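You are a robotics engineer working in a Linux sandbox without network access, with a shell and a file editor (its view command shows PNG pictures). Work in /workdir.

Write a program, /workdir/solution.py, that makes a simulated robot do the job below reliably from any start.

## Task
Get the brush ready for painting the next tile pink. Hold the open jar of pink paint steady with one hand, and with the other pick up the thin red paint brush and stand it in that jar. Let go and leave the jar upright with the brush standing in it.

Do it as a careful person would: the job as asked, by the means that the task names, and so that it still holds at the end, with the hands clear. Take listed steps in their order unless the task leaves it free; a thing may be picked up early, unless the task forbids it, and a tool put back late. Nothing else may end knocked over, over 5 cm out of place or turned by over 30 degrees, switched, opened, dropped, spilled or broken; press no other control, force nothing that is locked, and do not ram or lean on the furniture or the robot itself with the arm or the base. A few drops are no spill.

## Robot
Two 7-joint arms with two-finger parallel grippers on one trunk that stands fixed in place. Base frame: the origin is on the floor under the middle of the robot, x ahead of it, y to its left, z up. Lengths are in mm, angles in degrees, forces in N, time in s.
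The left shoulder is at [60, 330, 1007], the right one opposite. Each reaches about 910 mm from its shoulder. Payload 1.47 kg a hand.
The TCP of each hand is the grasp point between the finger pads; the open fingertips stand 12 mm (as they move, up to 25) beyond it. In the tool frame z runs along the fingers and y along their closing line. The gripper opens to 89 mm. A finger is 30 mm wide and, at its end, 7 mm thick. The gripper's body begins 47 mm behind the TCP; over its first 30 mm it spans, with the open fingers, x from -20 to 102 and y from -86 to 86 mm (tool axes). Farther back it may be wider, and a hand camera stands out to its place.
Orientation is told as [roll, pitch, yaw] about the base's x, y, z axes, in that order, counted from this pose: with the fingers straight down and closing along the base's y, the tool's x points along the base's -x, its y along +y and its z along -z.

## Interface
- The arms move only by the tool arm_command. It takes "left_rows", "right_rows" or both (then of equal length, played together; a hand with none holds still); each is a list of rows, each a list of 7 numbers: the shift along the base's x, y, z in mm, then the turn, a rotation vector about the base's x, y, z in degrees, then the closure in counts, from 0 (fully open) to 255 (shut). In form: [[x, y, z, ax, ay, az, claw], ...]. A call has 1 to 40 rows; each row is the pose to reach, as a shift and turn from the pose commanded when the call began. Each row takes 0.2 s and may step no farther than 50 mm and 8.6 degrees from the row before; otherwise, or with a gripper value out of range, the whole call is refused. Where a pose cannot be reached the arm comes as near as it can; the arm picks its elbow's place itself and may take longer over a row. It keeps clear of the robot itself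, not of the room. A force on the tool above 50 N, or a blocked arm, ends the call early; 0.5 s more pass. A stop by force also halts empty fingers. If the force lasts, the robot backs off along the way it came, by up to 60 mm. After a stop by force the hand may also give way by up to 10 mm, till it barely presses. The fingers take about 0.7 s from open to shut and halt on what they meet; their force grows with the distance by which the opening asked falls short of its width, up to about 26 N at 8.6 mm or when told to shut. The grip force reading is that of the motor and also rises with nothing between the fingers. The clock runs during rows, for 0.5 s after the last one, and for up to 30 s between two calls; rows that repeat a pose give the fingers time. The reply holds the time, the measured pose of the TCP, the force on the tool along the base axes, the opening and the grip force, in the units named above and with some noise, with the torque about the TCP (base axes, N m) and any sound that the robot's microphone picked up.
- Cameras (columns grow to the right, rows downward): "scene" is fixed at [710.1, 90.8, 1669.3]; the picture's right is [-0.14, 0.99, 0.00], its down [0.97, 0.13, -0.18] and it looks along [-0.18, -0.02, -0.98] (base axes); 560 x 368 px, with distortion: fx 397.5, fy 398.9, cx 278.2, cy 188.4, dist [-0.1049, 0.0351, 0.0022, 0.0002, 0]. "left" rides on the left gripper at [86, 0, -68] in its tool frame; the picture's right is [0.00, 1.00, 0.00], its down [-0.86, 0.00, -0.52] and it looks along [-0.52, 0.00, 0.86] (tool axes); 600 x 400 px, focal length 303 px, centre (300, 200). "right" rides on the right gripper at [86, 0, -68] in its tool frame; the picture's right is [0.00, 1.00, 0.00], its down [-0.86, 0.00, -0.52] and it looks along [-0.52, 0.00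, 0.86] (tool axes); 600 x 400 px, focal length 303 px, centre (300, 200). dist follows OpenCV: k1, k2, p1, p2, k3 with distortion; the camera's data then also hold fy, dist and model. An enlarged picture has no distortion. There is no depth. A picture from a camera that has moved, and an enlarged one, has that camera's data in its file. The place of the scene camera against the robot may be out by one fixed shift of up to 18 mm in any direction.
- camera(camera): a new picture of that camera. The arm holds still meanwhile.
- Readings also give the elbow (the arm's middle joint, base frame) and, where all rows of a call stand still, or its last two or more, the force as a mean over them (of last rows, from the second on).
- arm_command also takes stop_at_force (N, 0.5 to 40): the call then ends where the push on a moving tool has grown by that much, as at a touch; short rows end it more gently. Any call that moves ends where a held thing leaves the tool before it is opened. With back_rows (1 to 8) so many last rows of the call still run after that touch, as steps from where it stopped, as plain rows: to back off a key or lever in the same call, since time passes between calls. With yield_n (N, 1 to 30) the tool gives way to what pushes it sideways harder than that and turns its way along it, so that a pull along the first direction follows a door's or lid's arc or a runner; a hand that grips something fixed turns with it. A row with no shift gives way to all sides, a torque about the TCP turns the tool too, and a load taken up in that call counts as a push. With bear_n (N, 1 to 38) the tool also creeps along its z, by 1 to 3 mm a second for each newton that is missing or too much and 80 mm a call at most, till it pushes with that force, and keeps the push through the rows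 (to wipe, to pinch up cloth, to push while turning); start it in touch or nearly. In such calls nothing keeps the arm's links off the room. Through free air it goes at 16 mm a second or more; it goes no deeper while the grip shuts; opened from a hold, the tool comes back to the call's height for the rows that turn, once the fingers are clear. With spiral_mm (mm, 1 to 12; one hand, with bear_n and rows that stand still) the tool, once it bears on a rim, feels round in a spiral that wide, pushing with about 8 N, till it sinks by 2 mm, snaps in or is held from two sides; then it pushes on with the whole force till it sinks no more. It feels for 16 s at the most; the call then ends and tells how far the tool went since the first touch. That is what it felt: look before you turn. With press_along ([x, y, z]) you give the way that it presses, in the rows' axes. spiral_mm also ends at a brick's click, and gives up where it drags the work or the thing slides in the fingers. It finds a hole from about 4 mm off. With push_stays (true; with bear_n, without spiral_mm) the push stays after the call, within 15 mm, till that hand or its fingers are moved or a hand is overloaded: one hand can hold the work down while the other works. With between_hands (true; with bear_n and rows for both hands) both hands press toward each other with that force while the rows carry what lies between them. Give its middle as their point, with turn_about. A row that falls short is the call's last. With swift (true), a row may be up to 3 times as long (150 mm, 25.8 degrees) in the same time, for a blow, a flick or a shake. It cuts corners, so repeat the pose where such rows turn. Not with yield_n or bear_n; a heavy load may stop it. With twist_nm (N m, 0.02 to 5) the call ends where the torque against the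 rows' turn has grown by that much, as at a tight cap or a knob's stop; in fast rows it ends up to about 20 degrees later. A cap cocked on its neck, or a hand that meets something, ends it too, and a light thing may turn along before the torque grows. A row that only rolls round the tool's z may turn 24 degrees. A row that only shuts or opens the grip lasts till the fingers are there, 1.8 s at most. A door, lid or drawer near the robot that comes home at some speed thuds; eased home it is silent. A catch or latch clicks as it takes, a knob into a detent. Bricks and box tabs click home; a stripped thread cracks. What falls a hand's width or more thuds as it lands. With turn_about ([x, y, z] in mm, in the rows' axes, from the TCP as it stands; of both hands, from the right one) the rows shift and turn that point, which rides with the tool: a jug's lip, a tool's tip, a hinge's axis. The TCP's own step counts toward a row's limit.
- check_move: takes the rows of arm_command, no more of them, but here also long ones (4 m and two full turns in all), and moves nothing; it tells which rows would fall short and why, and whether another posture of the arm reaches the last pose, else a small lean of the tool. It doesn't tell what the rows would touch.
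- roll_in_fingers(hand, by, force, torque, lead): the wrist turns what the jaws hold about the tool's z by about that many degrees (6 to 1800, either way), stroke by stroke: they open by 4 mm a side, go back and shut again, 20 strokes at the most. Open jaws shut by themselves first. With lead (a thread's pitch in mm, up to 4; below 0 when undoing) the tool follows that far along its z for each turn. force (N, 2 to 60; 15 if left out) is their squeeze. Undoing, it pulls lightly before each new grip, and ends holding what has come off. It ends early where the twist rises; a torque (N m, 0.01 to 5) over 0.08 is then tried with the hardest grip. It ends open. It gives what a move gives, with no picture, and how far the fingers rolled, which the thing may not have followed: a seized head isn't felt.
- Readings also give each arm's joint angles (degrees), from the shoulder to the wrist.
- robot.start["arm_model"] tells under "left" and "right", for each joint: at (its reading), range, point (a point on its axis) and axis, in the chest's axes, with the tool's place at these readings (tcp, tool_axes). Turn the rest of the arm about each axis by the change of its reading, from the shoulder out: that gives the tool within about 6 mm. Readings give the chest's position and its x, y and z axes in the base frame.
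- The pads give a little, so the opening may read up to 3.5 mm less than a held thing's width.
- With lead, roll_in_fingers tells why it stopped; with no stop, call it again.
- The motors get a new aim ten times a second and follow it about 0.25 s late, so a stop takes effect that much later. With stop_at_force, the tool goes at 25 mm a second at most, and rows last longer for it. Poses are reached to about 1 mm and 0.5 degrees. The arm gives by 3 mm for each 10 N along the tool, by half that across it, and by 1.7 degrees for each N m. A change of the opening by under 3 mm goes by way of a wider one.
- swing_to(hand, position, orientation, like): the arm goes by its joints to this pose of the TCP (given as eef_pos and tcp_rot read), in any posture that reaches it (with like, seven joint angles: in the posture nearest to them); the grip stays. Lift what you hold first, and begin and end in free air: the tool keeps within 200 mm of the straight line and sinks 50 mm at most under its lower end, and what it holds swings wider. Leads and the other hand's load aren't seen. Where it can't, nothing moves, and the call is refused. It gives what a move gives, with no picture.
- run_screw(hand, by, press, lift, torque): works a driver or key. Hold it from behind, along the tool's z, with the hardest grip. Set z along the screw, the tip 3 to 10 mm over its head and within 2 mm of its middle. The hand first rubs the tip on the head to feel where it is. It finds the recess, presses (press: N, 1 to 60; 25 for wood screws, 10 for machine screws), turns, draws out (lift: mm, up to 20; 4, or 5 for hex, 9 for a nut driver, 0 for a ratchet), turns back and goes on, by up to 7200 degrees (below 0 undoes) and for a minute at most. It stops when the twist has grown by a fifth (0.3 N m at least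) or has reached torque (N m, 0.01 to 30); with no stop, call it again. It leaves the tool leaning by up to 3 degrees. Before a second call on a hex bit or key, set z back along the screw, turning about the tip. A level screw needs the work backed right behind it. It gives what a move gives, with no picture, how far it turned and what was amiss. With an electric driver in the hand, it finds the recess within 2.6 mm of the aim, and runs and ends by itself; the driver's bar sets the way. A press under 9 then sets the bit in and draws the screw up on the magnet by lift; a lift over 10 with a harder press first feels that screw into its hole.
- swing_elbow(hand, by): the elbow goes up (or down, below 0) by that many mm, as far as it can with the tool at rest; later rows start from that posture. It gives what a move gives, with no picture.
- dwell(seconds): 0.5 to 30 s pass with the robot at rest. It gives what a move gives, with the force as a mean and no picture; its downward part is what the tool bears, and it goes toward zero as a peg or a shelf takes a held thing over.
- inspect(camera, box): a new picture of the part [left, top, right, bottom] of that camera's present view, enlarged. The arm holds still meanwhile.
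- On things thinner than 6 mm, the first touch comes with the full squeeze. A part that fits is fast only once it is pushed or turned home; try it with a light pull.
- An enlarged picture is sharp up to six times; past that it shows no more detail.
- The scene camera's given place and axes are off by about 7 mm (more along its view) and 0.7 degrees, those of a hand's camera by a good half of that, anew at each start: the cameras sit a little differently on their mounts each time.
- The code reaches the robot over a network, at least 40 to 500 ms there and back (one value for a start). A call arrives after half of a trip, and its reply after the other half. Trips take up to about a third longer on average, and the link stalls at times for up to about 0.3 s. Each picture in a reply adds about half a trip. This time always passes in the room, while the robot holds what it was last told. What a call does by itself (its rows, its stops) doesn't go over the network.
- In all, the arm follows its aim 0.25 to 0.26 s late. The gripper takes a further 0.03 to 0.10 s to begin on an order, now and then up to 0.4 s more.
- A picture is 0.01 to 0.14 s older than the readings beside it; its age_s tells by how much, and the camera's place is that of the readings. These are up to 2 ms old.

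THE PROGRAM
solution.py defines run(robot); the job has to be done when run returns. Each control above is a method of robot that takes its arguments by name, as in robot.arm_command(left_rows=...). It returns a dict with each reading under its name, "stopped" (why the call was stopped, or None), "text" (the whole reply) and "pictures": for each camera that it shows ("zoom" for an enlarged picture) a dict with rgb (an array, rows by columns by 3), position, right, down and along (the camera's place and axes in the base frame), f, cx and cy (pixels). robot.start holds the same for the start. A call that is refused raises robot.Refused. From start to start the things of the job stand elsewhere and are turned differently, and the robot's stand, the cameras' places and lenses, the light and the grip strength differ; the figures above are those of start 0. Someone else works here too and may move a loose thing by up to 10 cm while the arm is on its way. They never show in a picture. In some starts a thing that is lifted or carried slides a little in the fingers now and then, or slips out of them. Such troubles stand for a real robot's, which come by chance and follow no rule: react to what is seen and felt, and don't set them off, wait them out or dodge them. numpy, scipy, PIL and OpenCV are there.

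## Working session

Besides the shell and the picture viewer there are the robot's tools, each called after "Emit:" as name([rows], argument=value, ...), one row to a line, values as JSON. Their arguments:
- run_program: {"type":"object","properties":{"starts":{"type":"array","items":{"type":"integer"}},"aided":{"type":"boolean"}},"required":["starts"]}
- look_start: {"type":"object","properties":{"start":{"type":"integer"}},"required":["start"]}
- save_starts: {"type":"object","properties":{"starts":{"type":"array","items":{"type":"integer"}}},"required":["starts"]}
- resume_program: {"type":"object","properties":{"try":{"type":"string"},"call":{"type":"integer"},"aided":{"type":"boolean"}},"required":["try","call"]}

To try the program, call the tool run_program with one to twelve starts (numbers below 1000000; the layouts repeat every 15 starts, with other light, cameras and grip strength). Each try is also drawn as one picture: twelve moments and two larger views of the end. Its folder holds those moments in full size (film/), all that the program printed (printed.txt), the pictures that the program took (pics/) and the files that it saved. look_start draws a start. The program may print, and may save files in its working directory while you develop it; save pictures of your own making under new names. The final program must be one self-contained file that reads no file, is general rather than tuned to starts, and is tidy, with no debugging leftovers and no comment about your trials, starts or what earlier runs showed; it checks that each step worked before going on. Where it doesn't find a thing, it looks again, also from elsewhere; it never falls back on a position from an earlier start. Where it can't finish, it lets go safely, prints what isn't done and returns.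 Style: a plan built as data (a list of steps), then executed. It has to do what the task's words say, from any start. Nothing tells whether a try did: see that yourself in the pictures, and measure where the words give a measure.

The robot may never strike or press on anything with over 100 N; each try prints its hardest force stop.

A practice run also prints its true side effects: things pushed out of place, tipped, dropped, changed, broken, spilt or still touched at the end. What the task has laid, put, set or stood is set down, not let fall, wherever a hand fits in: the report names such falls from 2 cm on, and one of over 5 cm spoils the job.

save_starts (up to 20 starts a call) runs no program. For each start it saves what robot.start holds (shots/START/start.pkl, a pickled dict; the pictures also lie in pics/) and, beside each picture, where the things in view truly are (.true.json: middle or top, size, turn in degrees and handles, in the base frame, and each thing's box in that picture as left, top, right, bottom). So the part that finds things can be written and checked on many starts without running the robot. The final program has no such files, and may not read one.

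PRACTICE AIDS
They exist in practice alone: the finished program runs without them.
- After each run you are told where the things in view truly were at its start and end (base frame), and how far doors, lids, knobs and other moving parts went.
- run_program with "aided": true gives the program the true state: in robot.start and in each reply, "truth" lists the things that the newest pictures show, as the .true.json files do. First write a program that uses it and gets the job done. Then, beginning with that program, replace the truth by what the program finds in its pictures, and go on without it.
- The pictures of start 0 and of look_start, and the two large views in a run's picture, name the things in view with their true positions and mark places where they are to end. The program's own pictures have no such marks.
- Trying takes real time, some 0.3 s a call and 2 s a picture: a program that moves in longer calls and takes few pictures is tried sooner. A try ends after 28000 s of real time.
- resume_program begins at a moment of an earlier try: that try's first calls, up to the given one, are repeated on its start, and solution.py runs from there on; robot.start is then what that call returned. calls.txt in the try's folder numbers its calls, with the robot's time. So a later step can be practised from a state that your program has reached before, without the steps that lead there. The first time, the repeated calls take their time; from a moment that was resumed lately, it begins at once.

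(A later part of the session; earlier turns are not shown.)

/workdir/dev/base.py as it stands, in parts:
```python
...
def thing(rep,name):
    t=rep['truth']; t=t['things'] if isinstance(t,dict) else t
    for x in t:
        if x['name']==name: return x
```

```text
right t 60.6 at [ 504.7 -162.   889.9] err 234.6 69.3 F [0.2, 0.3, 0.2] gap 5.8 26.7 q [120.0, 91.4, -91.9, 156.2, 138.5, 68.8, -175.4] stop None []
   TRUE 19 ([737.0, 77.0, 754.0], 0) ([537.0, -127.0, 856.0], 65.0, 120, array([17.,  3., 56.]))
   TRUE 20 ([737.0, 77.0, 754.0], 0) ([537.0, -127.0, 856.0], 65.0, 120, array([17.,  3., 56.]))
   TRUE 21 ([737.0, 77.0, 754.0], 0) ([537.0, -127.0, 856.0], 65.0, 120, array([17.,  3., 56.]))
right hand would fall short: row 1, 2, 3, 4, 5, 6, 7, 8, 9, 10, 11, 12, 13, 14, 15, 16, 17, 18, 19, 20, 21, 22, 23, 24, 25, 26, 27 (row 1: the arm would meet the robot's body; short by 10.0 mm and 3.0 degrees; another posture of the arm reaches the last pose)
right t 63.2 at [ 504.7 -162.   889.9] err 246.3 69.3 F [-0.3, 0.5, -0.9] gap 5.8 26.6 q [120.0, 91.4, -91.9, 156.2, 138.5, 68.8, -175.4] stop None []
   TRUE 22 ([737.0, 77.0, 754.0], 0) ([537.0, -127.0, 856.0], 65.0, 121, array([17.,  3., 56.]))
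right t 65.3 at [ 504.7 -162.   889.9] err 270.8 69.3 F [0.5, 0.0, 0.7] gap 5.8 26.7 q [120.0, 91.4, -91.9, 156.2, 138.5, 68.8, -175.4] stop None []
   TRUE 23 ([737.0, 77.0, 754.0], 0) ([537.0, -127.0, 856.0], 65.0, 121, array([17.,  3., 56.]))
   TRUE 24 ([737.0, 77.0, 754.0], 0) ([537.0, -127.0, 856.0], 65.0, 121, array([17.,  3., 56.]))
   TRUE 25 ([737.0, 77.0, 754.0], 0) ([537.0, -127.0, 856.0], 65.0, 121, array([17.,  3., 56.]))
right t 68.5 at [ 504.7 -162.   889.9] err 0.0 0.0 F [-0.1, -0.5, -0.3] gap 18.7 0.1 q [120.0, 91.4, -91.9, 156.2, 138.5, 68.8, -175.4] stop None []
   TRUE 26 ([737.0, 77.0, 754.0], 0) ([737.0, -199.0, 3.0], -105.0, 90, array([  23., -616.,  680.]))
right t 70.6 at [ 504.7 -162.   890. ] err 90.0 69.3 F [-0.6, 0.0, 0.0] gap 18.7 0.0 q [120.0, 91.4, -91.9, 156.2, 138.5, 68.8, -175.4] stop None []
   TRUE 27 ([737.0, 77.0, 754.0], 0) ([737.0, -199.0, 3.0], -105.0, 90, array([  23., -616.,  680.]))
left t 73.1 at [734.4  79.5 769.9] err 0.0 0.1 F [-0.3, -0.4, -0.7] gap 88.9 0.1 q [-7.2, 77.7, 26.1, 90.1, -34.3, -54.6, -13.6] stop None []
left t 75.1 at [653.9 136.  787.5] err 0.9 0.1 F [0.5, -0.1, 0.3] gap 88.9 0.1 q [-13.8, 66.7, 22.4, 114.7, -35.2, -67.4, -16.5] stop None []
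   TRUE 28 ([737.0, 77.0, 754.0], 0) ([737.0, -199.0, 3.0], -105.0, 90, array([  23., -616.,  680.]))

start 6: the program ran to its end; ended at 79 s after 79 calls; force stops 0; side effects: none; picture: runs/004_start6/film.png
truly, at the start (base frame, mm): paint jar middle [841.0, 157.0, 756.0], turned 127.0 degrees; fine paint brush middle [581.0, -90.0, 723.0], turned -43.0 degrees; sanding disc middle [575.0, -200.0, 720.0], turned -135.0 degrees; spray bottle button middle [665.0, -364.0, 861.0], slid to -0.0 (shut 0.0, open 4.0)
truly, at the end (base frame, mm): paint jar middle [842.0, 158.0, 756.0], turned 127.0 degrees; fine paint brush middle [669.0, -77.0, 736.0], turned -141.0 degrees; paint pot cap middle [862.0, 80.0, 763.0], turned 10.0 degrees; paint pot middle [862.0, 80.0, 746.0], turned 10.0 degrees; paint pot cap middle [838.0, 53.0, 763.0], turned 19.0 degrees; bubble wrap middle [933.0, 215.0, 724.0], its own corners [[956.0, 265.0, 739.0], [893.0, 189.0, 735.0], [911.0, 166.0, 738.0], [974.0, 241.0, 735.0]], 90% lying open; paint pot middle [838.0, 53.0, 746.0], turned 19.0 degrees; bear dish middle [759.0, 8.0, 736.0], turned -139.0 degrees; paint pot cap middle [886.0, 58.0, 763.0], turned 1.0 degrees; folding palette middle [627.0, -137.0, 728.0], turned -135.0 degrees; paint pot cap middle [911.0, 36.0, 763.0], turned -8.0 degrees; piglet tile middle [794.0, -98.0, 730.0], turned -143.0 degrees; panda tile middle [839.0, -2.0, 730.0], turned -137.0 degrees; paint pot middle [911.0, 36.0, 746.0], turned -8.0 degrees; cutting mat middle [782.0, -123.0, 721.0], turned -135.0 degrees; paint pot rack middle [912.0, 12.0, 733.0], turned -131.0 degrees
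truly, parts that move: spray bottle button slides from 0 (shut) to 4 (open) mm: -0 at the start, -0 to -0 on the way, -0 at the end
., 157.]))
right hand would fall short: row 5, 6, 7, 8, 9, 10 (row 5: joint 2, 7 at its end (1 is at the shoulder); short by 25.0 mm and 7.0 degrees; another posture of the arm reaches the last pose)
right t 61.8 at [657.8 -20.1 911.2] err 152.3 41.0 F [0.1, -0.1, 0.6] gap 0.0 21.4 q [95.8, 117.5, -101.7, 118.8, 150.1, 66.5, -175.4] stop None []
   TRUE 19 ([841.0, 157.0, 756.0], 2) ([669.0, -77.0, 736.0], -141.0, 90, array([  66., -156.,   74.]))
   TRUE 20 ([841.0, 157.0, 756.0], 2) ([669.0, -77.0, 736.0], -141.0, 90, array([  66., -156.,   74.]))
   TRUE 21 ([841.0, 157.0, 756.0], 2) ([669.0, -77.0, 736.0], -141.0, 90, array([  66., -156.,   74.]))
right hand would fall short: row 1, 2, 3, 4, 5, 6, 7, 8, 9, 10, 11, 12, 13, 14, 15, 16, 17, 18, 19, 20 (row 1: joint 2, 7 at its end (1 is at the shoulder); short by 4.0 mm and 2.0 degrees; another posture of the arm reaches the last pose)
right t 64.8 at [661.8 -16.2 912.1] err 161.0 40.3 F [-0.2, -0.3, -0.1] gap 0.0 21.1 q [95.1, 117.6, -102.3, 117.4, 149.4, 65.7, -175.3] stop None []
   TRUE 22 ([841.0, 157.0, 756.0], 2) ([669.0, -77.0, 736.0], -141.0, 90, array([  69., -158.,   70.]))
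right t 67.3 at [665.  -11.2 910.7] err 186.5 39.8 F [0.1, 0.8, -0.1] gap 0.0 21.2 q [94.7, 117.7, -102.6, 116.1, 149.0, 64.8, -174.9] stop None []
   TRUE 23 ([841.0, 157.0, 756.0], 2) ([669.0, -77.0, 736.0], -141.0, 90, array([  70., -161.,   65.]))
   TRUE 24 ([841.0, 157.0, 756.0], 2) ([669.0, -77.0, 736.0], -141.0, 90, array([  70., -161.,   65.]))
   TRUE 25 ([841.0, 157.0, 756.0], 2) ([669.0, -77.0, 736.0], -141.0, 90, array([  70., -161.,   65.]))
right t 70.2 at [665.5 -11.  910.8] err 0.1 0.0 F [-0.4, 0.3, 0.1] gap 18.6 0.1 q [94.5, 117.6, -102.6, 115.9, 149.0, 64.8, -174.9] stop None []
   TRUE 26 ([841.0, 157.0, 756.0], 2) ([669.0, -77.0, 736.0], -141.0, 90, array([  70., -161.,   65.]))
right t 72.4 at [664.5 -11.3 912.1] err 88.6 39.5 F [-0.4, 0.0, -0.2] gap 18.6 0.0 q [94.7, 117.8, -102.8, 116.2, 148.7, 64.8, -175.0] stop None []
   TRUE 27 ([841.0, 157.0, 756.0], 2) ([669.0, -77.0, 736.0], -141.0, 90, array([  71., -160.,   67.]))
left t 75.0 at [836.6 160.6 770.5] err 0.2 0.1 F [-0.2, 0.0, 0.9] gap 89.1 0.1 q [-10.7, 101.4, 36.2, 31.1, -91.7, -33.2, 37.1] stop None []
left t 77.1 at [756.3 217.5 787.2] err 0.9 0.1 F [0.2, -0.6, 0.1] gap 89.1 0.1 q [-29.9, 78.9, 33.3, 89.2, -59.1, -45.1, -5.8] stop None []
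   TRUE 28 ([842.0, 158.0, 756.0], 4) ([669.0, -77.0, 736.0], -141.0, 90, array([  71., -161.,   67.]))

start 7: the program ran to its end; ended at 82 s after 79 calls; force stops 0; side effects: brush red on the floor; picture: runs/004_start7/film.png
truly, at the start (base frame, mm): paint jar middle [833.0, 173.0, 754.0], turned 32.0 degrees; fine paint brush middle [581.0, -91.0, 723.0], turned -43.0 degrees; sanding disc middle [575.0, -200.0, 720.0], turned -135.0 degrees
truly, at the end (base frame, mm): paint jar middle [832.0, 172.0, 754.0], turned 32.0 degrees; paint pot cap middle [862.0, 79.0, 763.0], turned 10.0 degrees; paint pot middle [862.0, 79.0, 746.0], turned 10.0 degrees; bubble wrap middle [933.0, 215.0, 724.0], its own corners [[956.0, 265.0, 739.0], [893.0, 189.0, 735.0], [911.0, 166.0, 738.0], [974.0, 241.0, 735.0]], 90% lying open; paint pot cap middle [838.0, 53.0, 763.0], turned 19.0 degrees; folding palette middle [627.0, -137.0, 728.0], turned -135.0 degrees; paint pot middle [838.0, 53.0, 746.0], turned 19.0 degrees; paint pot cap middle [886.0, 58.0, 763.0], turned 1.0 degrees; bear dish middle [759.0, 8.0, 736.0], turned -139.0 degrees; sanding disc middle [575.0, -200.0, 720.0], turned -135.0 degrees; flat paint brush middle [646.0, -238.0, 737.0], turned -70.0 degrees; paint pot cap middle [911.0, 36.0, 763.0], turned -8.0 degrees; panda tile middle [839.0, -2.0, 730.0], turned -137.0 degrees; paint pot middle [911.0, 36.0, 746.0], turned -8.0 degrees; palette lid middle [700.0, -210.0, 725.0], turned to 180.0 degrees (shut 0.0, open 180.0); piglet tile middle [794.0, -98.0, 730.0], turned -143.0 degrees
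truly, parts that move: palette lid turns from 0 (shut) to 180 (open) degrees: 180 at the start, 180 to 180 on the way, 180 at the end
0, 134, array([18.,  2., 53.]))
right hand would fall short: row 1, 2, 3, 4, 5, 6, 7, 8 (row 1: joint 2, 7 at its end (1 is at the shoulder); short by 19.0 mm and 5.0 degrees; another posture of the arm reaches the last pose)
right t 64.2 at [597.  -68.5 908.8] err 234.6 46.4 F [-0.5, 0.7, 1.1] gap 5.4 26.4 q [107.1, 118.0, -95.9, 135.6, 150.5, 72.5, -175.0] stop None []
   TRUE 19 ([832.0, 172.0, 755.0], 0) ([626.0, -37.0, 874.0], 99.0, 135, array([18.,  2., 52.]))
   TRUE 20 ([832.0, 172.0, 755.0], 0) ([626.0, -37.0, 874.0], 99.0, 135, array([18.,  2., 52.]))
   TRUE 21 ([832.0, 172.0, 755.0], 0) ([626.0, -37.0, 874.0], 99.0, 135, array([18.,  2., 52.]))
right hand would fall short: row 2, 3, 4, 5, 6, 7, 8, 9, 10, 11, 12, 13, 14, 15, 16, 17, 18, 19, 20, 21, 22, 23, 24, 25, 26, 27, 28 (row 2: joint 2, 7 at its end (1 is at the shoulder); short by 9.0 mm and 2.0 degrees; another posture of the arm reaches the last pose)
right t 67.6 at [601.3 -62.7 908.9] err 242.0 45.9 F [0.1, -0.4, -0.3] gap 5.4 26.3 q [106.2, 118.0, -96.6, 134.2, 150.2, 72.3, -175.1] stop None []
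   TRUE 22 ([832.0, 172.0, 755.0], 0) ([631.0, -31.0, 874.0], 100.0, 135, array([17.,  2., 53.]))
right t 70.3 at [605.3 -57.1 907.6] err 263.1 45.3 F [-0.2, 1.3, -0.2] gap 5.4 25.8 q [105.9, 118.4, -96.7, 132.8, 150.2, 71.0, -174.8] stop None []
   TRUE 23 ([832.0, 172.0, 755.0], 0) ([635.0, -26.0, 873.0], 100.0, 136, array([17.,  2., 52.]))
   TRUE 24 ([832.0, 172.0, 755.0], 0) ([635.0, -26.0, 873.0], 100.0, 136, array([17.,  2., 52.]))
   TRUE 25 ([832.0, 172.0, 755.0], 0) ([635.0, -26.0, 873.0], 100.0, 136, array([17.,  2., 52.]))
right t 73.5 at [605.3 -57.1 907.7] err 0.0 0.0 F [-0.2, -0.2, 0.0] gap 18.8 0.0 q [105.9, 118.4, -96.7, 132.8, 150.2, 71.0, -174.8] stop None []
   TRUE 26 ([832.0, 172.0, 755.0], 0) ([84.0, 875.0, 5.0], -158.0, 88, array([1335.,   39.,  415.]))
right t 75.8 at [604.  -56.1 908.5] err 89.2 44.9 F [0.1, 0.0, -0.1] gap 18.8 0.0 q [106.1, 118.5, -97.0, 132.8, 149.6, 71.0, -174.7] stop None []
   TRUE 27 ([832.0, 172.0, 755.0], 0) ([84.0, 875.0, 5.0], -158.0, 88, array([1334.,   50.,  415.]))
left t 78.6 at [828.9 174.5 767.1] err 0.1 0.0 F [0.4, 1.1, -0.5] gap 88.9 0.1 q [-18.8, 98.8, 43.9, 46.6, -88.6, -31.1, 21.6] stop None []
left t 80.7 at [748.5 232.4 784.6] err 1.1 0.0 F [0.3, 0.2, 0.3] gap 88.9 0.0 q [-38.1, 82.7, 41.0, 92.1, -63.4, -39.9, -11.9] stop None []
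   TRUE 28 ([832.0, 172.0, 754.0], 0) ([84.0, 875.0, 5.0], -158.0, 88, array([1334.,   50.,  415.]))

start 8: the program ran to its end; ended at 70 s after 79 calls; force stops 0; side effects: none; picture: runs/004_start8/film.png
truly, at the start (base frame, mm): paint jar middle [803.0, 121.0, 756.0], turned -19.0 degrees; fine paint brush middle [545.0, -126.0, 723.0], turned -43.0 degrees; sanding disc middle [540.0, -235.0, 720.0], turned -135.0 degrees; folding palette middle [592.0, -172.0, 728.0], turned -135.0 degrees; flat paint brush middle [610.0, -273.0, 737.0], turned -70.0 degrees; spray bottle button middle [629.0, -399.0, 861.0], slid to -0.0 (shut 0.0, open 4.0); spray head middle [629.0, -399.0, 788.0], turned -115.0 degrees; palette lid middle [665.0, -246.0, 725.0], turned to 180.0 degrees (shut 0.0, open 180.0); spray bottle middle [629.0, -399.0, 780.0], turned -115.0 degrees; marker middle [652.0, -344.0, 729.0], turned -48.0 degrees; round paint brush middle [717.0, -223.0, 736.0], turned 97.0 degrees; marker cap middle [706.0, -296.0, 730.0], turned -48.0 degrees; cutting mat middle [746.0, -159.0, 721.0], turned -135.0 degrees; bear dish middle [724.0, -27.0, 736.0], turned -139.0 degrees; piglet tile middle [759.0, -133.0, 730.0], turned -143.0 degrees; paint tube middle [690.0, -362.0, 729.0], turned -98.0 degrees
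truly, at the end (base frame, mm): paint jar middle [806.0, 124.0, 756.0], turned -21.0 degrees; fine paint brush middle [618.0, -143.0, 736.0], turned 11.0 degrees; paint pot cap middle [826.0, 44.0, 763.0], turned 10.0 degrees; paint pot middle [826.0, 44.0, 746.0], turned 10.0 degrees; paint pot cap middle [803.0, 18.0, 763.0], turned 19.0 degrees; bubble wrap middle [897.0, 180.0, 724.0], its own corners [[921.0, 230.0, 739.0], [857.0, 154.0, 735.0], [876.0, 131.0, 738.0], [939.0, 206.0, 735.0]], 90% lying open; paint pot middle [803.0, 18.0, 746.0], turned 19.0 degrees; folding palette middle [592.0, -172.0, 728.0], turned -135.0 degrees; paint pot cap middle [851.0, 23.0, 763.0], turned 1.0 degrees; bear dish middle [724.0, -27.0, 736.0], turned -139.0 degrees; sanding disc middle [540.0, -235.0, 720.0], turned -135.0 degrees; paint pot cap middle [876.0, 1.0, 763.0], turned -8.0 degrees; panda tile middle [804.0, -38.0, 730.0], turned -137.0 degrees; paint pot middle [876.0, 1.0, 746.0], turned -8.0 degrees; flat paint brush middle [611.0, -273.0, 737.0], turned -70.0 degrees; palette lid middle [666.0, -246.0, 725.0], turned to 180.0 degrees (shut 0.0, open 180.0)
truly, parts that move: spray bottle button slides from 0 (shut) to 4 (open) mm: -0 at the start, -0 to -0 on the way, -0 at the end; palette lid turns from 0 (shut) to 180 (open) degrees: 180 at the start, 180 to 180 on the way, 180 at the end
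y([18.,  0., 56.]))
right hand would fall short: row 1, 2, 3, 4, 5, 6, 7 (row 1: joint 2, 7 at its end (1 is at the shoulder); short by 29.0 mm and 7.0 degrees; another posture of the arm reaches the last pose)
right t 55.3 at [ 557.6 -111.8  905.4] err 235.6 48.2 F [0.4, 0.2, -0.4] gap 5.5 26.7 q [114.2, 118.0, -92.0, 146.4, 149.9, 75.6, -175.0] stop None []
   TRUE 19 ([805.0, 123.0, 757.0], 1) ([589.0, -81.0, 867.0], 91.0, 136, array([18., -0., 56.]))
   TRUE 20 ([805.0, 123.0, 757.0], 1) ([589.0, -81.0, 867.0], 91.0, 136, array([18., -0., 56.]))
   TRUE 21 ([805.0, 123.0, 757.0], 1) ([589.0, -81.0, 867.0], 91.0, 136, array([18., -0., 56.]))
right hand would fall short: row 2, 3, 4, 5, 6, 7, 8, 9, 10, 11, 12, 13, 14, 15, 16, 17, 18, 19, 20, 21, 22, 23, 24, 25, 26, 27, 28 (row 2: joint 2, 7 at its end (1 is at the shoulder); short by 9.0 mm and 3.0 degrees; another posture of the arm reaches the last pose)
right t 57.8 at [ 562.6 -105.9  906.9] err 242.0 47.3 F [-1.2, -0.9, 0.8] gap 5.5 27.1 q [113.4, 118.4, -92.5, 145.1, 150.0, 75.1, -175.2] stop None []
   TRUE 22 ([805.0, 123.0, 757.0], 1) ([594.0, -75.0, 869.0], 92.0, 137, array([18.,  0., 55.]))
right t 60.0 at [ 567.3 -100.7  905.8] err 262.5 47.0 F [0.3, 0.5, 0.8] gap 5.5 26.7 q [112.7, 117.7, -92.9, 143.5, 149.3, 74.0, -175.4] stop None []
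   TRUE 23 ([805.0, 123.0, 757.0], 1) ([599.0, -70.0, 867.0], 92.0, 137, array([18., -0., 56.]))
   TRUE 24 ([805.0, 123.0, 757.0], 1) ([599.0, -70.0, 867.0], 92.0, 137, array([18., -0., 56.]))
   TRUE 25 ([805.0, 123.0, 757.0], 1) ([599.0, -70.0, 867.0], 92.0, 137, array([18., -0., 56.]))
right t 62.4 at [ 567.3 -100.7  905.8] err 0.0 0.0 F [1.0, 0.8, 0.9] gap 18.6 0.0 q [112.8, 117.7, -92.9, 143.6, 149.3, 74.0, -175.4] stop None []
   TRUE 26 ([805.0, 123.0, 757.0], 1) ([618.0, -143.0, 736.0], 11.0, 90, array([  31., -140.,  113.]))
right t 64.3 at [566.1 -99.9 907.2] err 88.9 46.7 F [-0.4, -0.1, 0.0] gap 18.6 0.0 q [113.0, 117.8, -93.2, 143.6, 148.6, 74.0, -175.3] stop None []
   TRUE 27 ([805.0, 123.0, 757.0], 1) ([618.0, -143.0, 736.0], 11.0, 90, array([  31., -140.,  115.]))
left t 66.7 at [799.3 126.7 772.2] err 0.1 0.0 F [0.7, -0.1, 0.0] gap 89.0 0.1 q [-21.0, 91.2, 45.1, 74.1, -53.5, -35.1, -16.9] stop None []
left t 68.7 at [718.3 184.  791.7] err 2.5 0.0 F [-0.2, -0.1, 0.4] gap 89.0 0.1 q [-32.0, 76.6, 38.0, 103.3, -48.0, -48.5, -22.2] stop None []
   TRUE 28 ([806.0, 124.0, 756.0], 4) ([618.0, -143.0, 736.0], 11.0, 90, array([  31., -140.,  115.]))

start 10: the program ran to its end; ended at 76 s after 79 calls; force stops 0; side effects: none; picture: runs/004_start10/film.png
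truly, at the start (base frame, mm): paint jar middle [775.0, 119.0, 754.0], turned -45.0 degrees; fine paint brush middle [581.0, -90.0, 723.0], turned -43.0 degrees; sanding disc middle [575.0, -200.0, 720.0], turned -135.0 degrees; spray bottle button middle [665.0, -364.0, 861.0], slid to -0.0 (shut 0.0, open 4.0); spray head middle [665.0, -364.0, 788.0], turned -115.0 degrees; folding palette middle [627.0, -137.0, 728.0], turned -135.0 degrees; flat paint brush middle [646.0, -238.0, 737.0], turned -70.0 degrees; spray bottle middle [665.0, -364.0, 780.0], turned -115.0 degrees; palette lid middle [700.0, -210.0, 725.0], turned to 180.0 degrees (shut 0.0, open 180.0); marker middle [687.0, -308.0, 729.0], turned -48.0 degrees; round paint brush middle [752.0, -188.0, 736.0], turned 97.0 degrees; marker cap middle [741.0, -260.0, 730.0], turned -48.0 degrees; paint tube middle [725.0, -327.0, 729.0], turned -98.0 degrees; paint tube middle [698.0, -381.0, 727.0], turned 117.0 degrees
truly, at the end (base frame, mm): paint jar middle [777.0, 121.0, 754.0], turned -43.0 degrees; fine paint brush middle [655.0, -174.0, 739.0], turned -178.0 degrees; bear dish middle [759.0, 8.0, 736.0], turned -139.0 degrees; paint pot cap middle [838.0, 53.0, 763.0], turned 19.0 degrees; paint pot middle [838.0, 53.0, 746.0], turned 19.0 degrees; paint pot cap middle [862.0, 80.0, 763.0], turned 10.0 degrees; folding palette middle [627.0, -137.0, 728.0], turned -135.0 degrees; paint pot middle [862.0, 80.0, 746.0], turned 10.0 degrees; sanding disc middle [575.0, -200.0, 720.0], turned -135.0 degrees; paint pot cap middle [886.0, 58.0, 763.0], turned 1.0 degrees; paint pot middle [886.0, 58.0, 746.0], turned 1.0 degrees; panda tile middle [839.0, -2.0, 730.0], turned -137.0 degrees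; bubble wrap middle [933.0, 215.0, 724.0], its own corners [[956.0, 265.0, 739.0], [893.0, 189.0, 735.0], [911.0, 166.0, 738.0], [974.0, 241.0, 735.0]], 90% lying open; palette lid middle [701.0, -211.0, 725.0], turned to 180.0 degrees (shut 0.0, open 180.0); flat paint brush middle [652.0, -255.0, 737.0], turned 107.0 degrees; paint pot cap middle [911.0, 36.0, 763.0], turned -8.0 degrees
truly, parts that move: spray bottle button slides from 0 (shut) to 4 (open) mm: -0 at the start, -0 to -0 on the way, -0 at the end; palette lid turns from 0 (shut) to 180 (open) degrees: 180 at the start, 180 to 180 on the way, 180 at the end
0], 96.0, 135, array([18.,  1., 56.]))
right hand would fall short: row 1, 2, 3, 4, 5, 6, 7 (row 1: joint 2, 7 at its end (1 is at the shoulder); short by 22.0 mm and 6.0 degrees; another posture of the arm reaches the last pose)
right t 59.7 at [580.3 -86.1 909.2] err 180.1 47.2 F [0.3, 1.2, -0.1] gap 5.7 27.0 q [110.0, 117.8, -94.6, 140.2, 149.9, 74.1, -174.9] stop None []
   TRUE 19 ([777.0, 121.0, 755.0], 0) ([612.0, -54.0, 872.0], 96.0, 135, array([18.,  1., 56.]))
   TRUE 20 ([777.0, 121.0, 755.0], 0) ([612.0, -54.0, 872.0], 96.0, 135, array([18.,  1., 56.]))
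   TRUE 21 ([777.0, 121.0, 755.0], 0) ([612.0, -54.0, 872.0], 96.0, 135, array([18.,  1., 56.]))
right hand would fall short: row 1, 2, 3, 4, 5, 6, 7, 8, 9, 10, 11, 12, 13, 14, 15, 16, 17, 18, 19, 20, 21, 22, 23 (row 1: joint 2, 7 at its end (1 is at the shoulder); short by 4.0 mm and 2.0 degrees; another posture of the arm reaches the last pose)
right t 62.7 at [583.7 -81.1 909.9] err 188.4 46.3 F [-0.1, 0.9, 0.1] gap 5.7 27.3 q [109.5, 118.1, -95.0, 139.2, 150.1, 73.6, -175.2] stop None []
   TRUE 22 ([777.0, 121.0, 755.0], 0) ([615.0, -49.0, 873.0], 97.0, 136, array([18.,  1., 55.]))
right t 65.1 at [586.6 -75.9 909. ] err 212.4 46.0 F [-0.6, 0.2, -0.6] gap 5.7 26.6 q [109.1, 118.3, -95.3, 138.0, 149.6, 72.9, -174.8] stop None []
   TRUE 23 ([777.0, 121.0, 755.0], 0) ([618.0, -44.0, 872.0], 97.0, 136, array([18.,  1., 55.]))
   TRUE 24 ([777.0, 121.0, 755.0], 0) ([618.0, -44.0, 872.0], 97.0, 136, array([18.,  1., 55.]))
   TRUE 25 ([777.0, 121.0, 755.0], 0) ([618.0, -44.0, 872.0], 97.0, 136, array([18.,  1., 55.]))
right t 68.0 at [586.5 -75.9 909. ] err 0.0 0.0 F [-0.4, -0.5, 0.3] gap 18.9 0.0 q [109.1, 118.3, -95.3, 138.0, 149.7, 72.9, -174.8] stop None []
   TRUE 26 ([777.0, 121.0, 755.0], 0) ([655.0, -174.0, 739.0], -178.0, 93, array([ -10., -180.,  104.]))
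right t 70.2 at [585.7 -75.9 910. ] err 89.0 45.4 F [-0.3, -0.4, 0.0] gap 18.9 0.1 q [109.7, 117.6, -95.0, 138.2, 149.3, 72.0, -175.7] stop None []
   TRUE 27 ([777.0, 121.0, 755.0], 0) ([655.0, -174.0, 739.0], -178.0, 93, array([  -8., -181.,  105.]))
left t 72.8 at [772.5 124.3 765.3] err 0.1 0.1 F [-0.1, -0.4, -0.7] gap 88.9 0.0 q [-17.9, 85.4, 35.7, 80.8, -47.9, -43.9, -13.7] stop None []
left t 74.8 at [691.4 180.4 782.3] err 1.1 0.0 F [-0.2, 0.2, 0.4] gap 88.9 0.1 q [-26.9, 72.9, 30.6, 107.4, -45.9, -56.5, -18.5] stop None []
   TRUE 28 ([777.0, 121.0, 754.0], 0) ([655.0, -174.0, 739.0], -178.0, 93, array([  -8., -181.,  105.]))

start 11: the program ran to its end; ended at 106 s after 79 calls; force stops 0; side effects: brush red on the floor; brush red was dropped, not set down; picture: runs/004_start11/film.png
truly, at the start (base frame, mm): paint jar middle [789.0, 50.0, 756.0], turned -85.0 degrees; fine paint brush middle [545.0, -197.0, 723.0], turned -43.0 degrees; sanding disc middle [540.0, -306.0, 720.0], turned -135.0 degrees; folding palette middle [592.0, -243.0, 728.0], turned -135.0 degrees
truly, at the end (base frame, mm): paint jar middle [789.0, 50.0, 756.0], turned -85.0 degrees; fine paint brush middle [212.0, 226.0, 3.0], turned 41.0 degrees; paint pot cap middle [826.0, -27.0, 763.0], turned 10.0 degrees; paint pot middle [826.0, -27.0, 746.0], turned 10.0 degrees; paint pot cap middle [803.0, -53.0, 763.0], turned 19.0 degrees; folding palette middle [592.0, -244.0, 728.0], turned -135.0 degrees; paint pot middle [803.0, -53.0, 746.0], turned 19.0 degrees; bubble wrap middle [897.0, 109.0, 724.0], its own corners [[921.0, 159.0, 739.0], [857.0, 83.0, 735.0], [876.0, 60.0, 738.0], [939.0, 135.0, 735.0]], 90% lying open; paint pot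 cap middle [851.0, -48.0, 763.0], turned 1.0 degrees; bear dish middle [724.0, -99.0, 736.0], turned -139.0 degrees; sanding disc middle [540.0, -306.0, 720.0], turned -135.0 degrees; flat paint brush middle [612.0, -345.0, 737.0], turned -70.0 degrees; panda tile middle [804.0, -109.0, 730.0], turned -137.0 degrees; paint pot cap middle [876.0, -70.0, 763.0], turned -8.0 degrees; paint pot middle [876.0, -70.0, 746.0], turned -8.0 degrees; palette lid middle [666.0, -317.0, 725.0], turned to 180.0 degrees (shut 0.0, open 180.0)
truly, parts that move: palette lid turns from 0 (shut) to 180 (open) degrees: 180 at the start, 180 to 180 on the way, 180 at the end
rray([17., -0., 55.]))
right hand would fall short: row 1, 2, 3, 4, 5, 6, 7, 8 (row 1: joint 2, 7 at its end (1 is at the shoulder); short by 24.0 mm and 6.0 degrees; another posture of the arm reaches the last pose)
right t 81.3 at [ 553.2 -183.7  903.5] err 229.7 52.1 F [0.1, -0.4, -0.8] gap 5.5 26.5 q [109.3, 118.1, -91.6, 152.2, 150.0, 82.8, -174.9] stop None []
   TRUE 19 ([789.0, 50.0, 756.0], 3) ([585.0, -155.0, 865.0], 81.0, 135, array([18., -0., 55.]))
   TRUE 20 ([789.0, 50.0, 756.0], 3) ([585.0, -155.0, 865.0], 81.0, 135, array([18., -0., 55.]))
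   TRUE 21 ([789.0, 50.0, 756.0], 3) ([585.0, -155.0, 865.0], 81.0, 135, array([18., -0., 55.]))
right hand would fall short: row 1, 2, 3, 4, 5, 6, 7, 8, 9, 10, 11, 12, 13, 14, 15, 16, 17, 18, 19, 20, 21, 22, 23, 24, 25, 26, 27 (row 1: joint 2, 7 at its end (1 is at the shoulder); short by 4.0 mm and 1.0 degrees; another posture of the arm reaches the last pose)
right t 86.5 at [ 556.7 -177.6  902.9] err 236.8 51.7 F [-0.2, -0.3, -0.2] gap 5.5 26.6 q [109.4, 118.4, -91.9, 151.1, 149.6, 81.8, -174.4] stop None []
   TRUE 22 ([789.0, 50.0, 756.0], 3) ([589.0, -150.0, 864.0], 82.0, 136, array([17., -1., 55.]))
right t 89.9 at [ 561.4 -171.3  902.5] err 256.2 50.8 F [-1.0, 0.0, -0.9] gap 5.5 26.7 q [109.4, 118.1, -91.8, 149.8, 149.7, 80.2, -174.9] stop None []
   TRUE 23 ([789.0, 50.0, 756.0], 3) ([594.0, -143.0, 864.0], 83.0, 136, array([18., -0., 55.]))
   TRUE 24 ([789.0, 50.0, 756.0], 3) ([594.0, -143.0, 864.0], 83.0, 136, array([18., -0., 55.]))
   TRUE 25 ([789.0, 50.0, 756.0], 3) ([594.0, -143.0, 864.0], 83.0, 136, array([18., -0., 55.]))
right t 94.8 at [ 561.4 -171.5  902.5] err 0.0 0.0 F [-0.5, 0.0, 0.0] gap 18.9 0.0 q [109.4, 118.1, -91.8, 149.9, 149.7, 80.2, -174.9] stop None []
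   TRUE 26 ([789.0, 50.0, 756.0], 3) ([212.0, 226.0, 3.0], 41.0, 90, array([ 885., -437.,  339.]))
right t 98.0 at [ 560.  -170.8  902.8] err 89.1 50.4 F [0.5, 0.8, -0.6] gap 18.9 0.0 q [109.9, 118.3, -91.6, 150.0, 149.5, 79.8, -174.9] stop None []
   TRUE 27 ([789.0, 50.0, 756.0], 3) ([212.0, 226.0, 3.0], 41.0, 90, array([ 888., -430.,  338.]))
left t 101.6 at [784.5  53.4 770.3] err 0.2 0.0 F [-0.5, 0.4, 0.4] gap 88.8 0.1 q [-5.3, 85.8, 31.9, 72.4, -38.2, -43.1, -12.4] stop None []
left t 103.9 at [704.6 110.7 788. ] err 0.6 0.0 F [0.0, -0.5, 0.1] gap 88.8 0.0 q [-13.2, 71.4, 27.1, 102.8, -34.9, -58.2, -16.8] stop None []
   TRUE 28 ([789.0, 50.0, 756.0], 3) ([212.0, 226.0, 3.0], 41.0, 90, array([ 888., -430.,  338.]))

start 12: the program ran to its end; ended at 71 s after 79 calls; force stops 0; side effects: none; picture: runs/004_start12/film.png
truly, at the start (base frame, mm): paint jar middle [731.0, 9.0, 757.0], turned 43.0 degrees; fine paint brush middle [510.0, -161.0, 723.0], turned -43.0 degrees; sanding disc middle [504.0, -271.0, 720.0], turned -135.0 degrees; folding palette middle [556.0, -208.0, 728.0], turned -135.0 degrees; flat paint brush middle [575.0, -308.0, 737.0], turned -70.0 degrees; spray bottle button middle [594.0, -435.0, 861.0], slid to -0.0 (shut 0.0, open 4.0); spray head middle [594.0, -435.0, 788.0], turned -115.0 degrees; palette lid middle [630.0, -281.0, 725.0], turned to 180.0 degrees (shut 0.0, open 180.0); round paint brush middle [682.0, -259.0, 736.0], turned 97.0 degrees; spray bottle middle [594.0, -435.0, 780.0], turned -115.0 degrees; marker middle [616.0, -379.0, 729.0], turned -48.0 degrees; bear dish middle [688.0, -63.0, 736.0], turned -139.0 degrees; marker cap middle [671.0, -331.0, 730.0], turned -48.0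 degrees; cutting mat middle [711.0, -194.0, 721.0], turned -135.0 degrees; piglet tile middle [723.0, -169.0, 730.0], turned -143.0 degrees; paint tube middle [654.0, -398.0, 729.0], turned -98.0 degrees
truly, at the end (base frame, mm): paint jar middle [731.0, 9.0, 757.0], turned 43.0 degrees; fine paint brush middle [538.0, -225.0, 736.0], turned -6.0 degrees; paint pot cap middle [768.0, -17.0, 763.0], turned 19.0 degrees; bear dish middle [688.0, -63.0, 736.0], turned -139.0 degrees; paint pot middle [768.0, -17.0, 746.0], turned 19.0 degrees; paint pot cap middle [791.0, 9.0, 763.0], turned 10.0 degrees; paint pot middle [791.0, 9.0, 746.0], turned 10.0 degrees; folding palette middle [556.0, -208.0, 728.0], turned -135.0 degrees; paint pot cap middle [816.0, -13.0, 763.0], turned 1.0 degrees; panda tile middle [768.0, -73.0, 730.0], turned -137.0 degrees; sanding disc middle [504.0, -271.0, 720.0], turned -135.0 degrees; flat paint brush middle [575.0, -309.0, 737.0], turned -67.0 degrees; paint pot cap middle [840.0, -34.0, 763.0], turned -8.0 degrees; paint pot middle [840.0, -35.0, 746.0], turned -8.0 degrees; palette lid middle [630.0, -281.0, 725.0], turned to 180.0 degrees (shut 0.0, open 180.0); bubble wrap middle [862.0, 145.0, 724.0], its own corners [[885.0, 194.0, 739.0], [822.0, 118.0, 735.0], [840.0, 95.0, 738.0], [903.0, 171.0, 735.0]], 90% lying open
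truly, parts that move: spray bottle button slides from 0 (shut) to 4 (open) mm: -0 at the start, -0 to -0 on the way, -0 at the end; palette lid turns from 0 (shut) to 180 (open) degrees: 180 at the start, 180 to 180 on the way, 180 at the end
36.0, -142.0, 855.0], 63.0, 126, array([17., -0., 55.]))
right hand would fall short: row 1, 2, 3, 4, 5, 6, 7, 8, 9, 10 (row 1: the arm would meet the robot's body; short by 19.0 mm and 7.0 degrees; another posture of the arm reaches the last pose)
right t 57.3 at [ 504.8 -173.   892.3] err 190.9 66.6 F [0.3, -0.3, -0.9] gap 5.4 26.9 q [-60.2, -91.0, 87.2, 156.3, 135.7, 67.5, -175.4] stop None []
   TRUE 19 ([731.0, 9.0, 757.0], 0) ([536.0, -142.0, 855.0], 63.0, 126, array([17., -0., 55.]))
   TRUE 20 ([731.0, 9.0, 757.0], 0) ([536.0, -142.0, 855.0], 63.0, 126, array([17., -0., 55.]))
   TRUE 21 ([731.0, 9.0, 757.0], 0) ([536.0, -142.0, 855.0], 63.0, 126, array([17., -0., 55.]))
right hand would fall short: row 1, 2, 3, 4, 5, 6, 7, 8, 9, 10, 11, 12, 13, 14, 15, 16, 17, 18, 19, 20, 21, 22, 23 (row 1: the arm would meet the robot's body; short by 9.0 mm and 3.0 degrees; another posture of the arm reaches the last pose)
right t 59.5 at [ 505.6 -172.2  892.2] err 200.7 66.1 F [-0.2, -0.3, -0.2] gap 5.4 26.8 q [-59.9, -91.3, 87.5, 156.2, 136.1, 66.9, -175.4] stop None []
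   TRUE 22 ([731.0, 9.0, 757.0], 0) ([537.0, -141.0, 855.0], 64.0, 127, array([18.,  0., 55.]))
right t 61.4 at [ 505.6 -172.2  892.3] err 226.2 66.1 F [-0.3, -0.5, -0.2] gap 5.4 26.5 q [-59.9, -91.3, 87.5, 156.2, 136.1, 66.9, -175.4] stop None []
   TRUE 23 ([731.0, 9.0, 757.0], 0) ([537.0, -141.0, 855.0], 64.0, 127, array([18.,  0., 55.]))
   TRUE 24 ([731.0, 9.0, 757.0], 0) ([537.0, -141.0, 855.0], 64.0, 127, array([18.,  0., 55.]))
   TRUE 25 ([731.0, 9.0, 757.0], 0) ([537.0, -141.0, 855.0], 64.0, 127, array([18.,  0., 55.]))
right t 63.7 at [ 505.6 -172.2  892.3] err 0.0 0.0 F [-0.2, 0.0, -0.7] gap 18.9 0.0 q [-59.9, -91.3, 87.5, 156.2, 136.1, 66.9, -175.4] stop None []
   TRUE 26 ([731.0, 9.0, 757.0], 0) ([538.0, -225.0, 736.0], -6.0, 90, array([ -23., -132.,  102.]))
right t 65.6 at [ 505.6 -172.2  892.3] err 90.0 66.1 F [0.2, -0.4, 0.6] gap 18.9 0.0 q [-60.0, -91.3, 87.5, 156.2, 136.1, 66.9, -175.4] stop None []
   TRUE 27 ([731.0, 9.0, 757.0], 0) ([538.0, -225.0, 736.0], -6.0, 90, array([ -23., -132.,  102.]))
left t 67.9 at [727.7  11.2 773.4] err 0.0 0.1 F [-0.1, 0.7, -0.2] gap 88.2 0.0 q [7.9, 76.0, 17.4, 85.9, -22.6, -56.4, -8.7] stop None []
left t 70.0 at [647.8  68.8 790.5] err 0.7 0.0 F [-0.2, -0.4, -0.6] gap 88.2 0.0 q [3.4, 64.5, 14.9, 112.4, -23.0, -70.9, -11.0] stop None []
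   TRUE 28 ([731.0, 9.0, 757.0], 0) ([538.0, -225.0, 736.0], -6.0, 90, array([ -23., -132.,  102.]))

start 13: the program ran to its end; ended at 70 s after 79 calls; force stops 0; side effects: none; picture: runs/004_start13/film.png
truly, at the start (base frame, mm): paint jar middle [750.0, 88.0, 756.0], turned 84.0 degrees; fine paint brush middle [545.0, -126.0, 723.0], turned -43.0 degrees; sanding disc middle [540.0, -235.0, 720.0], turned -135.0 degrees; folding palette middle [592.0, -172.0, 728.0], turned -135.0 degrees; spray bottle button middle [629.0, -399.0, 861.0], slid to -0.0 (shut 0.0, open 4.0)
truly, at the end (base frame, mm): paint jar middle [749.0, 88.0, 756.0], turned 84.0 degrees; fine paint brush middle [616.0, -159.0, 736.0], turned -161.0 degrees; paint pot cap middle [803.0, 18.0, 763.0], turned 19.0 degrees; paint pot cap middle [826.0, 44.0, 763.0], turned 10.0 degrees; paint pot middle [803.0, 18.0, 746.0], turned 19.0 degrees; bear dish middle [724.0, -27.0, 736.0], turned -139.0 degrees; paint pot middle [826.0, 44.0, 746.0], turned 10.0 degrees; folding palette middle [592.0, -172.0, 728.0], turned -135.0 degrees; paint pot cap middle [851.0, 23.0, 763.0], turned 1.0 degrees; sanding disc middle [540.0, -235.0, 720.0], turned -135.0 degrees; panda tile middle [804.0, -38.0, 730.0], turned -137.0 degrees; bubble wrap middle [897.0, 180.0, 724.0], its own corners [[921.0, 230.0, 739.0], [857.0, 154.0, 735.0], [876.0, 131.0, 738.0], [939.0, 206.0, 735.0]], 90% lying open; flat paint brush middle [611.0, -273.0, 737.0], turned -70.0 degrees; palette lid middle [666.0, -246.0, 725.0], turned to 180.0 degrees (shut 0.0, open 180.0); paint pot cap middle [876.0, 1.0, 763.0], turned -8.0 degrees; paint pot middle [876.0, 1.0, 746.0],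 turned -8.0 degrees
truly, parts that move: spray bottle button slides from 0 (shut) to 4 (open) mm: -0 at the start, -0 to -0 on the way, -0 at the end; palette lid turns from 0 (shut) to 180 (open) degrees: 180 at the start, 180 to 180 on the way, 180 at the end
90.0, 136, array([18., -1., 55.]))
right hand would fall short: row 1, 2, 3, 4, 5, 6, 7, 8 (row 1: joint 2, 7 at its end (1 is at the shoulder); short by 21.0 mm and 6.0 degrees; another posture of the arm reaches the last pose)
right t 54.9 at [ 547.3 -121.1  908.1] err 188.6 48.6 F [-0.2, 0.7, -0.9] gap 5.6 26.9 q [115.6, 118.0, -91.6, 149.2, 149.8, 77.2, -175.2] stop None []
   TRUE 19 ([749.0, 88.0, 756.0], 3) ([578.0, -90.0, 870.0], 91.0, 136, array([19., -0., 55.]))
   TRUE 20 ([749.0, 88.0, 756.0], 3) ([578.0, -90.0, 870.0], 91.0, 136, array([19., -0., 55.]))
   TRUE 21 ([749.0, 88.0, 756.0], 3) ([578.0, -90.0, 870.0], 91.0, 136, array([19., -0., 55.]))
right hand would fall short: row 1, 2, 3, 4, 5, 6, 7, 8, 9, 10, 11, 12, 13, 14, 15, 16, 17, 18, 19, 20, 21, 22, 23 (row 1: joint 2, 7 at its end (1 is at the shoulder); short by 6.0 mm and 2.0 degrees; another posture of the arm reaches the last pose)
right t 57.4 at [ 550.2 -114.6  908. ] err 196.1 48.2 F [-0.4, 0.0, -0.4] gap 5.6 26.9 q [115.6, 118.3, -91.7, 148.1, 149.8, 76.0, -174.8] stop None []
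   TRUE 22 ([749.0, 88.0, 756.0], 3) ([582.0, -84.0, 870.0], 91.0, 136, array([18., -0., 56.]))
right t 59.6 at [ 554.4 -108.8  906.7] err 218.0 47.2 F [0.6, 0.1, 0.1] gap 5.6 26.6 q [115.6, 117.9, -91.6, 146.7, 149.4, 74.1, -175.3] stop None []
   TRUE 23 ([749.0, 88.0, 756.0], 3) ([586.0, -79.0, 869.0], 92.0, 137, array([18., -0., 55.]))
   TRUE 24 ([749.0, 88.0, 756.0], 3) ([586.0, -79.0, 869.0], 92.0, 137, array([18., -0., 55.]))
   TRUE 25 ([750.0, 88.0, 756.0], 3) ([586.0, -79.0, 869.0], 92.0, 137, array([18., -0., 55.]))
right t 62.0 at [ 554.5 -109.   906.9] err 0.1 0.0 F [0.1, 0.5, 0.4] gap 18.8 0.1 q [115.6, 117.9, -91.6, 146.7, 149.4, 74.1, -175.3] stop None []
   TRUE 26 ([750.0, 88.0, 756.0], 3) ([617.0, -158.0, 736.0], -161.0, 90, array([  20., -144.,  120.]))
right t 64.0 at [ 553.  -108.7  908. ] err 88.6 47.2 F [0.2, 0.2, 0.5] gap 18.8 0.1 q [115.8, 117.8, -91.7, 146.9, 149.1, 74.2, -175.2] stop None []
   TRUE 27 ([749.0, 88.0, 756.0], 3) ([616.0, -159.0, 736.0], -161.0, 90, array([  20., -146.,  120.]))
left t 66.3 at [744.3  91.4 771.6] err 0.0 0.0 F [0.5, -0.2, 0.6] gap 88.8 0.1 q [-11.0, 79.0, 29.4, 88.8, -37.4, -51.4, -15.2] stop None []
left t 68.3 at [664.8 150.2 788.5] err 2.0 0.1 F [-0.4, -0.7, -0.4] gap 88.8 0.0 q [-18.6, 67.8, 25.4, 113.5, -38.3, -63.8, -18.0] stop None []
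   TRUE 28 ([749.0, 88.0, 756.0], 3) ([616.0, -159.0, 736.0], -161.0, 90, array([  20., -146.,  120.]))
```

```bash
cd /workdir; f(){ sed -e "s/\.0\b//g; s/array//; s/  */ /g; s/stop None \[\]//; s/F \[[^]]*\]//" $1 | cut -c1-170; }; f runs/004_start6/printed.txt | sed -n 16,46p; echo; python3 - <<'EOF'
import pickle,glob,sys,numpy as np
sys.path.insert(0,'dev'); from base import *
for d in sorted(glob.glob('runs/004*')):
    out=[];pj=pb=None
    for f in sorted(glob.glob(d+'/k*.pkl'))[:15]:
        r=pickle.load(open(f,'rb')); j=thing(r,'paint jar'); b=thing(r,'fine paint brush')
        if j:
            if pj is not None and np.linalg.norm(np.subtract(j['centre'],pj))>4: out.append((f[-14:],'jar',pj,j['centre']))
            pj=j['centre']
        if b:
            if pb is not None and np.linalg.norm(np.subtract(b['centre'],pb))>4: out.append((f[-14:],'brush',pb,b['centre']))
            pb=b['centre']
    print(d,out)
EOF
```

```text
right t 27.3 at [ 596.7 -128. 900. ] err 0.6 0.3  gap 89.1 0 q [-0.2, 14.2, 18.9, 118.1, 14.6, 31.5, -7.9] 
 TRUE 8 ([842, 157, 756], 2) ([581, -90, 723], -43, 90, ([-58., 1., 172.]))
right t 31.2 at [ 532.8 -107.8 876.4] err 0.7 0.3  gap 89.1 0.1 q [-14.9, 7.3, 42.5, 138.3, 43.7, 7, -87.7] 
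 TRUE 9 ([842, 157, 756], 2) ([581, -90, 723], -43, 90, ([-48., -1., 155.]))
right t 34.5 at [ 495.7 -155. 868.6] err 1.3 0.4  gap 89.1 0.1 q [-28.9, -3, 48.7, 147.3, 141.1, 25.1, -151.9] 
 TRUE 10 ([842, 157, 756], 2) ([581, -90, 723], -43, 90, ([-59., 0., 171.]))
right t 37.2 at [ 545.4 -126. 828.9] err 2.4 0.2  gap 89.1 0 q [-27.2, 23.1, 51.7, 127.6, 120.6, 4.3, -150.7] 
 TRUE 11 ([842, 157, 756], 2) ([581, -90, 723], -43, 90, ([-39., 1., 111.]))
right t 40 at [ 545.9 -126.4 829.3] err 0.2 0  gap 15.3 0 q [-26.9, 22.8, 51.3, 127.6, 121.1, 4.5, -151.1] 
right t 41.1 at [ 544.4 -126.7 768.3] err 1.2 0.1  gap 15.3 0.1 q [-7.9, 27.1, 28.8, 126.2, 132.1, 13.8, -162.6] 
 TRUE 12 ([841, 157, 756], 2) ([581, -90, 723], -43, 90, ([ 5., 2., 68.]))
right t 45.6 at [ 544.6 -127.3 748.6] err 7.2 0.1  gap 15.3 0.1 q [0.7, 28.4, 19.4, 126, 132.8, 17.9, -161.8] stop stopped in row 12 (right hand): the force on the tool c
right t 46.7 at [ 544.7 -127.6 748.6] err 26.6 0.1  gap 15.3 0 q [0.5, 28.4, 19.5, 126, 132.6, 18, -161.6] 
 TRUE 13 ([841, 157, 756], 2) ([581, -90, 723], -43, 90, ([19., 1., 55.]))
right t 47.8 at [ 544.8 -128.3 748.9] err 1 0.2  gap 15.3 0.1 q [0.4, 28.3, 19.6, 126.1, 132.2, 17.9, -161.3] 
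right t 50 at [ 545.5 -128.8 749.9] err 0.9 0.6  gap 5.7 27 q [0.6, 28.1, 19.1, 126.4, 133.1, 18.6, -162.3] 
 TRUE 14 ([841, 157, 756], 2) ([580, -90, 723], -41, 90, ([17., -2., 56.]))
right t 51.6 at [ 545.8 -128.1 788.1] err 2 0.4  gap 5.7 27.1 q [-2.2, 22.3, 23.5, 128.2, 123.8, 15.1, -150.9] 
 TRUE 15 ([841, 157, 756], 2) ([580, -89, 761], -41, 90, ([17., -1., 56.]))
 TRUE 16 ([841, 157, 756], 2) ([580, -89, 761], -41, 90, ([17., -1., 56.]))
turn [-101.85203028 -89.41750373 88.32035774] -157.81145340519862
right t 54.3 at [ 544.9 -129.1 828.1] err 1.6 0.3  gap 5.7 26.6 q [-4.3, 15.6, 27, 130.9, 114.8, 13.4, -138.4] 
right hand would fall short: row 18, 19, 20, 21, 22, 23, 24 (row 18: joint 2, 7 at its end (1 is at the shoulder); short by 5 mm and 6 degrees; another posture of the arm
right t 58.1 at [584.8 -89.8 893.5] err 57 66.8  gap 0 21.7 q [108.4, 87.3, -90.2, 135.3, 137.1, 59.3, -175.1] stop stopped in row 16 (right hand): the held thing left th
 TRUE 17 ([841, 157, 756], 2) ([669, -77, 736], -141, 90, ([ 0., -84., 157.]))
 TRUE 18 ([841, 157, 756], 2) ([669, -77, 736], -141, 90, ([ 0., -84., 157.]))
right hand would fall short: row 5, 6, 7, 8, 9, 10 (row 5: joint 2, 7 at its end (1 is at the shoulder); short by 25 mm and 7 degrees; another posture of the arm reaches 
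right t 61.8 at [657.8 -20.1 911.2] err 152.3 41  gap 0 21.4 q [95.8, 117.5, -101.7, 118.8, 150.1, 66.5, -175.4] 
 TRUE 19 ([841, 157, 756], 2) ([669, -77, 736], -141, 90, ([ 66., -156., 74.]))
 TRUE 20 ([841, 157, 756], 2) ([669, -77, 736], -141, 90, ([ 66., -156., 74.]))
 TRUE 21 ([841, 157, 756], 2) ([669, -77, 736], -141, 90, ([ 66., -156., 74.]))

runs/004_start0 [('/k15_right.pkl', 'brush', [545.0, -55.0, 723.0], [545.0, -54.0, 764.0])]
runs/004_start10 [('/k15_right.pkl', 'brush', [580.0, -90.0, 723.0], [580.0, -91.0, 764.0])]
runs/004_start11 [('/k15_right.pkl', 'brush', [545.0, -196.0, 723.0], [545.0, -196.0, 763.0])]
runs/004_start12 [('/k15_right.pkl', 'brush', [509.0, -161.0, 723.0], [509.0, -161.0, 764.0])]
runs/004_start13 [('/k15_right.pkl', 'brush', [545.0, -126.0, 723.0], [546.0, -127.0, 763.0])]
runs/004_start2 [('/k15_right.pkl', 'brush', [545.0, -126.0, 723.0], [544.0, -126.0, 763.0])]
runs/004_start3 [('/k15_right.pkl', 'brush', [545.0, -126.0, 723.0], [545.0, -128.0, 763.0])]
runs/004_start4 [('/k15_right.pkl', 'brush', [545.0, -126.0, 723.0], [545.0, -125.0, 763.0])]
runs/004_start5 [('/k15_right.pkl', 'brush', [510.0, -162.0, 723.0], [510.0, -162.0, 762.0])]
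runs/004_start6 [('/k15_right.pkl', 'brush', [580.0, -90.0, 723.0], [580.0, -89.0, 761.0])]
runs/004_start7 [('/k15_right.pkl', 'brush', [579.0, -90.0, 723.0], [580.0, -90.0, 763.0])]
runs/004_start8 [('/k15_right.pkl', 'brush', [545.0, -126.0, 723.0], [546.0, -128.0, 762.0])]
```

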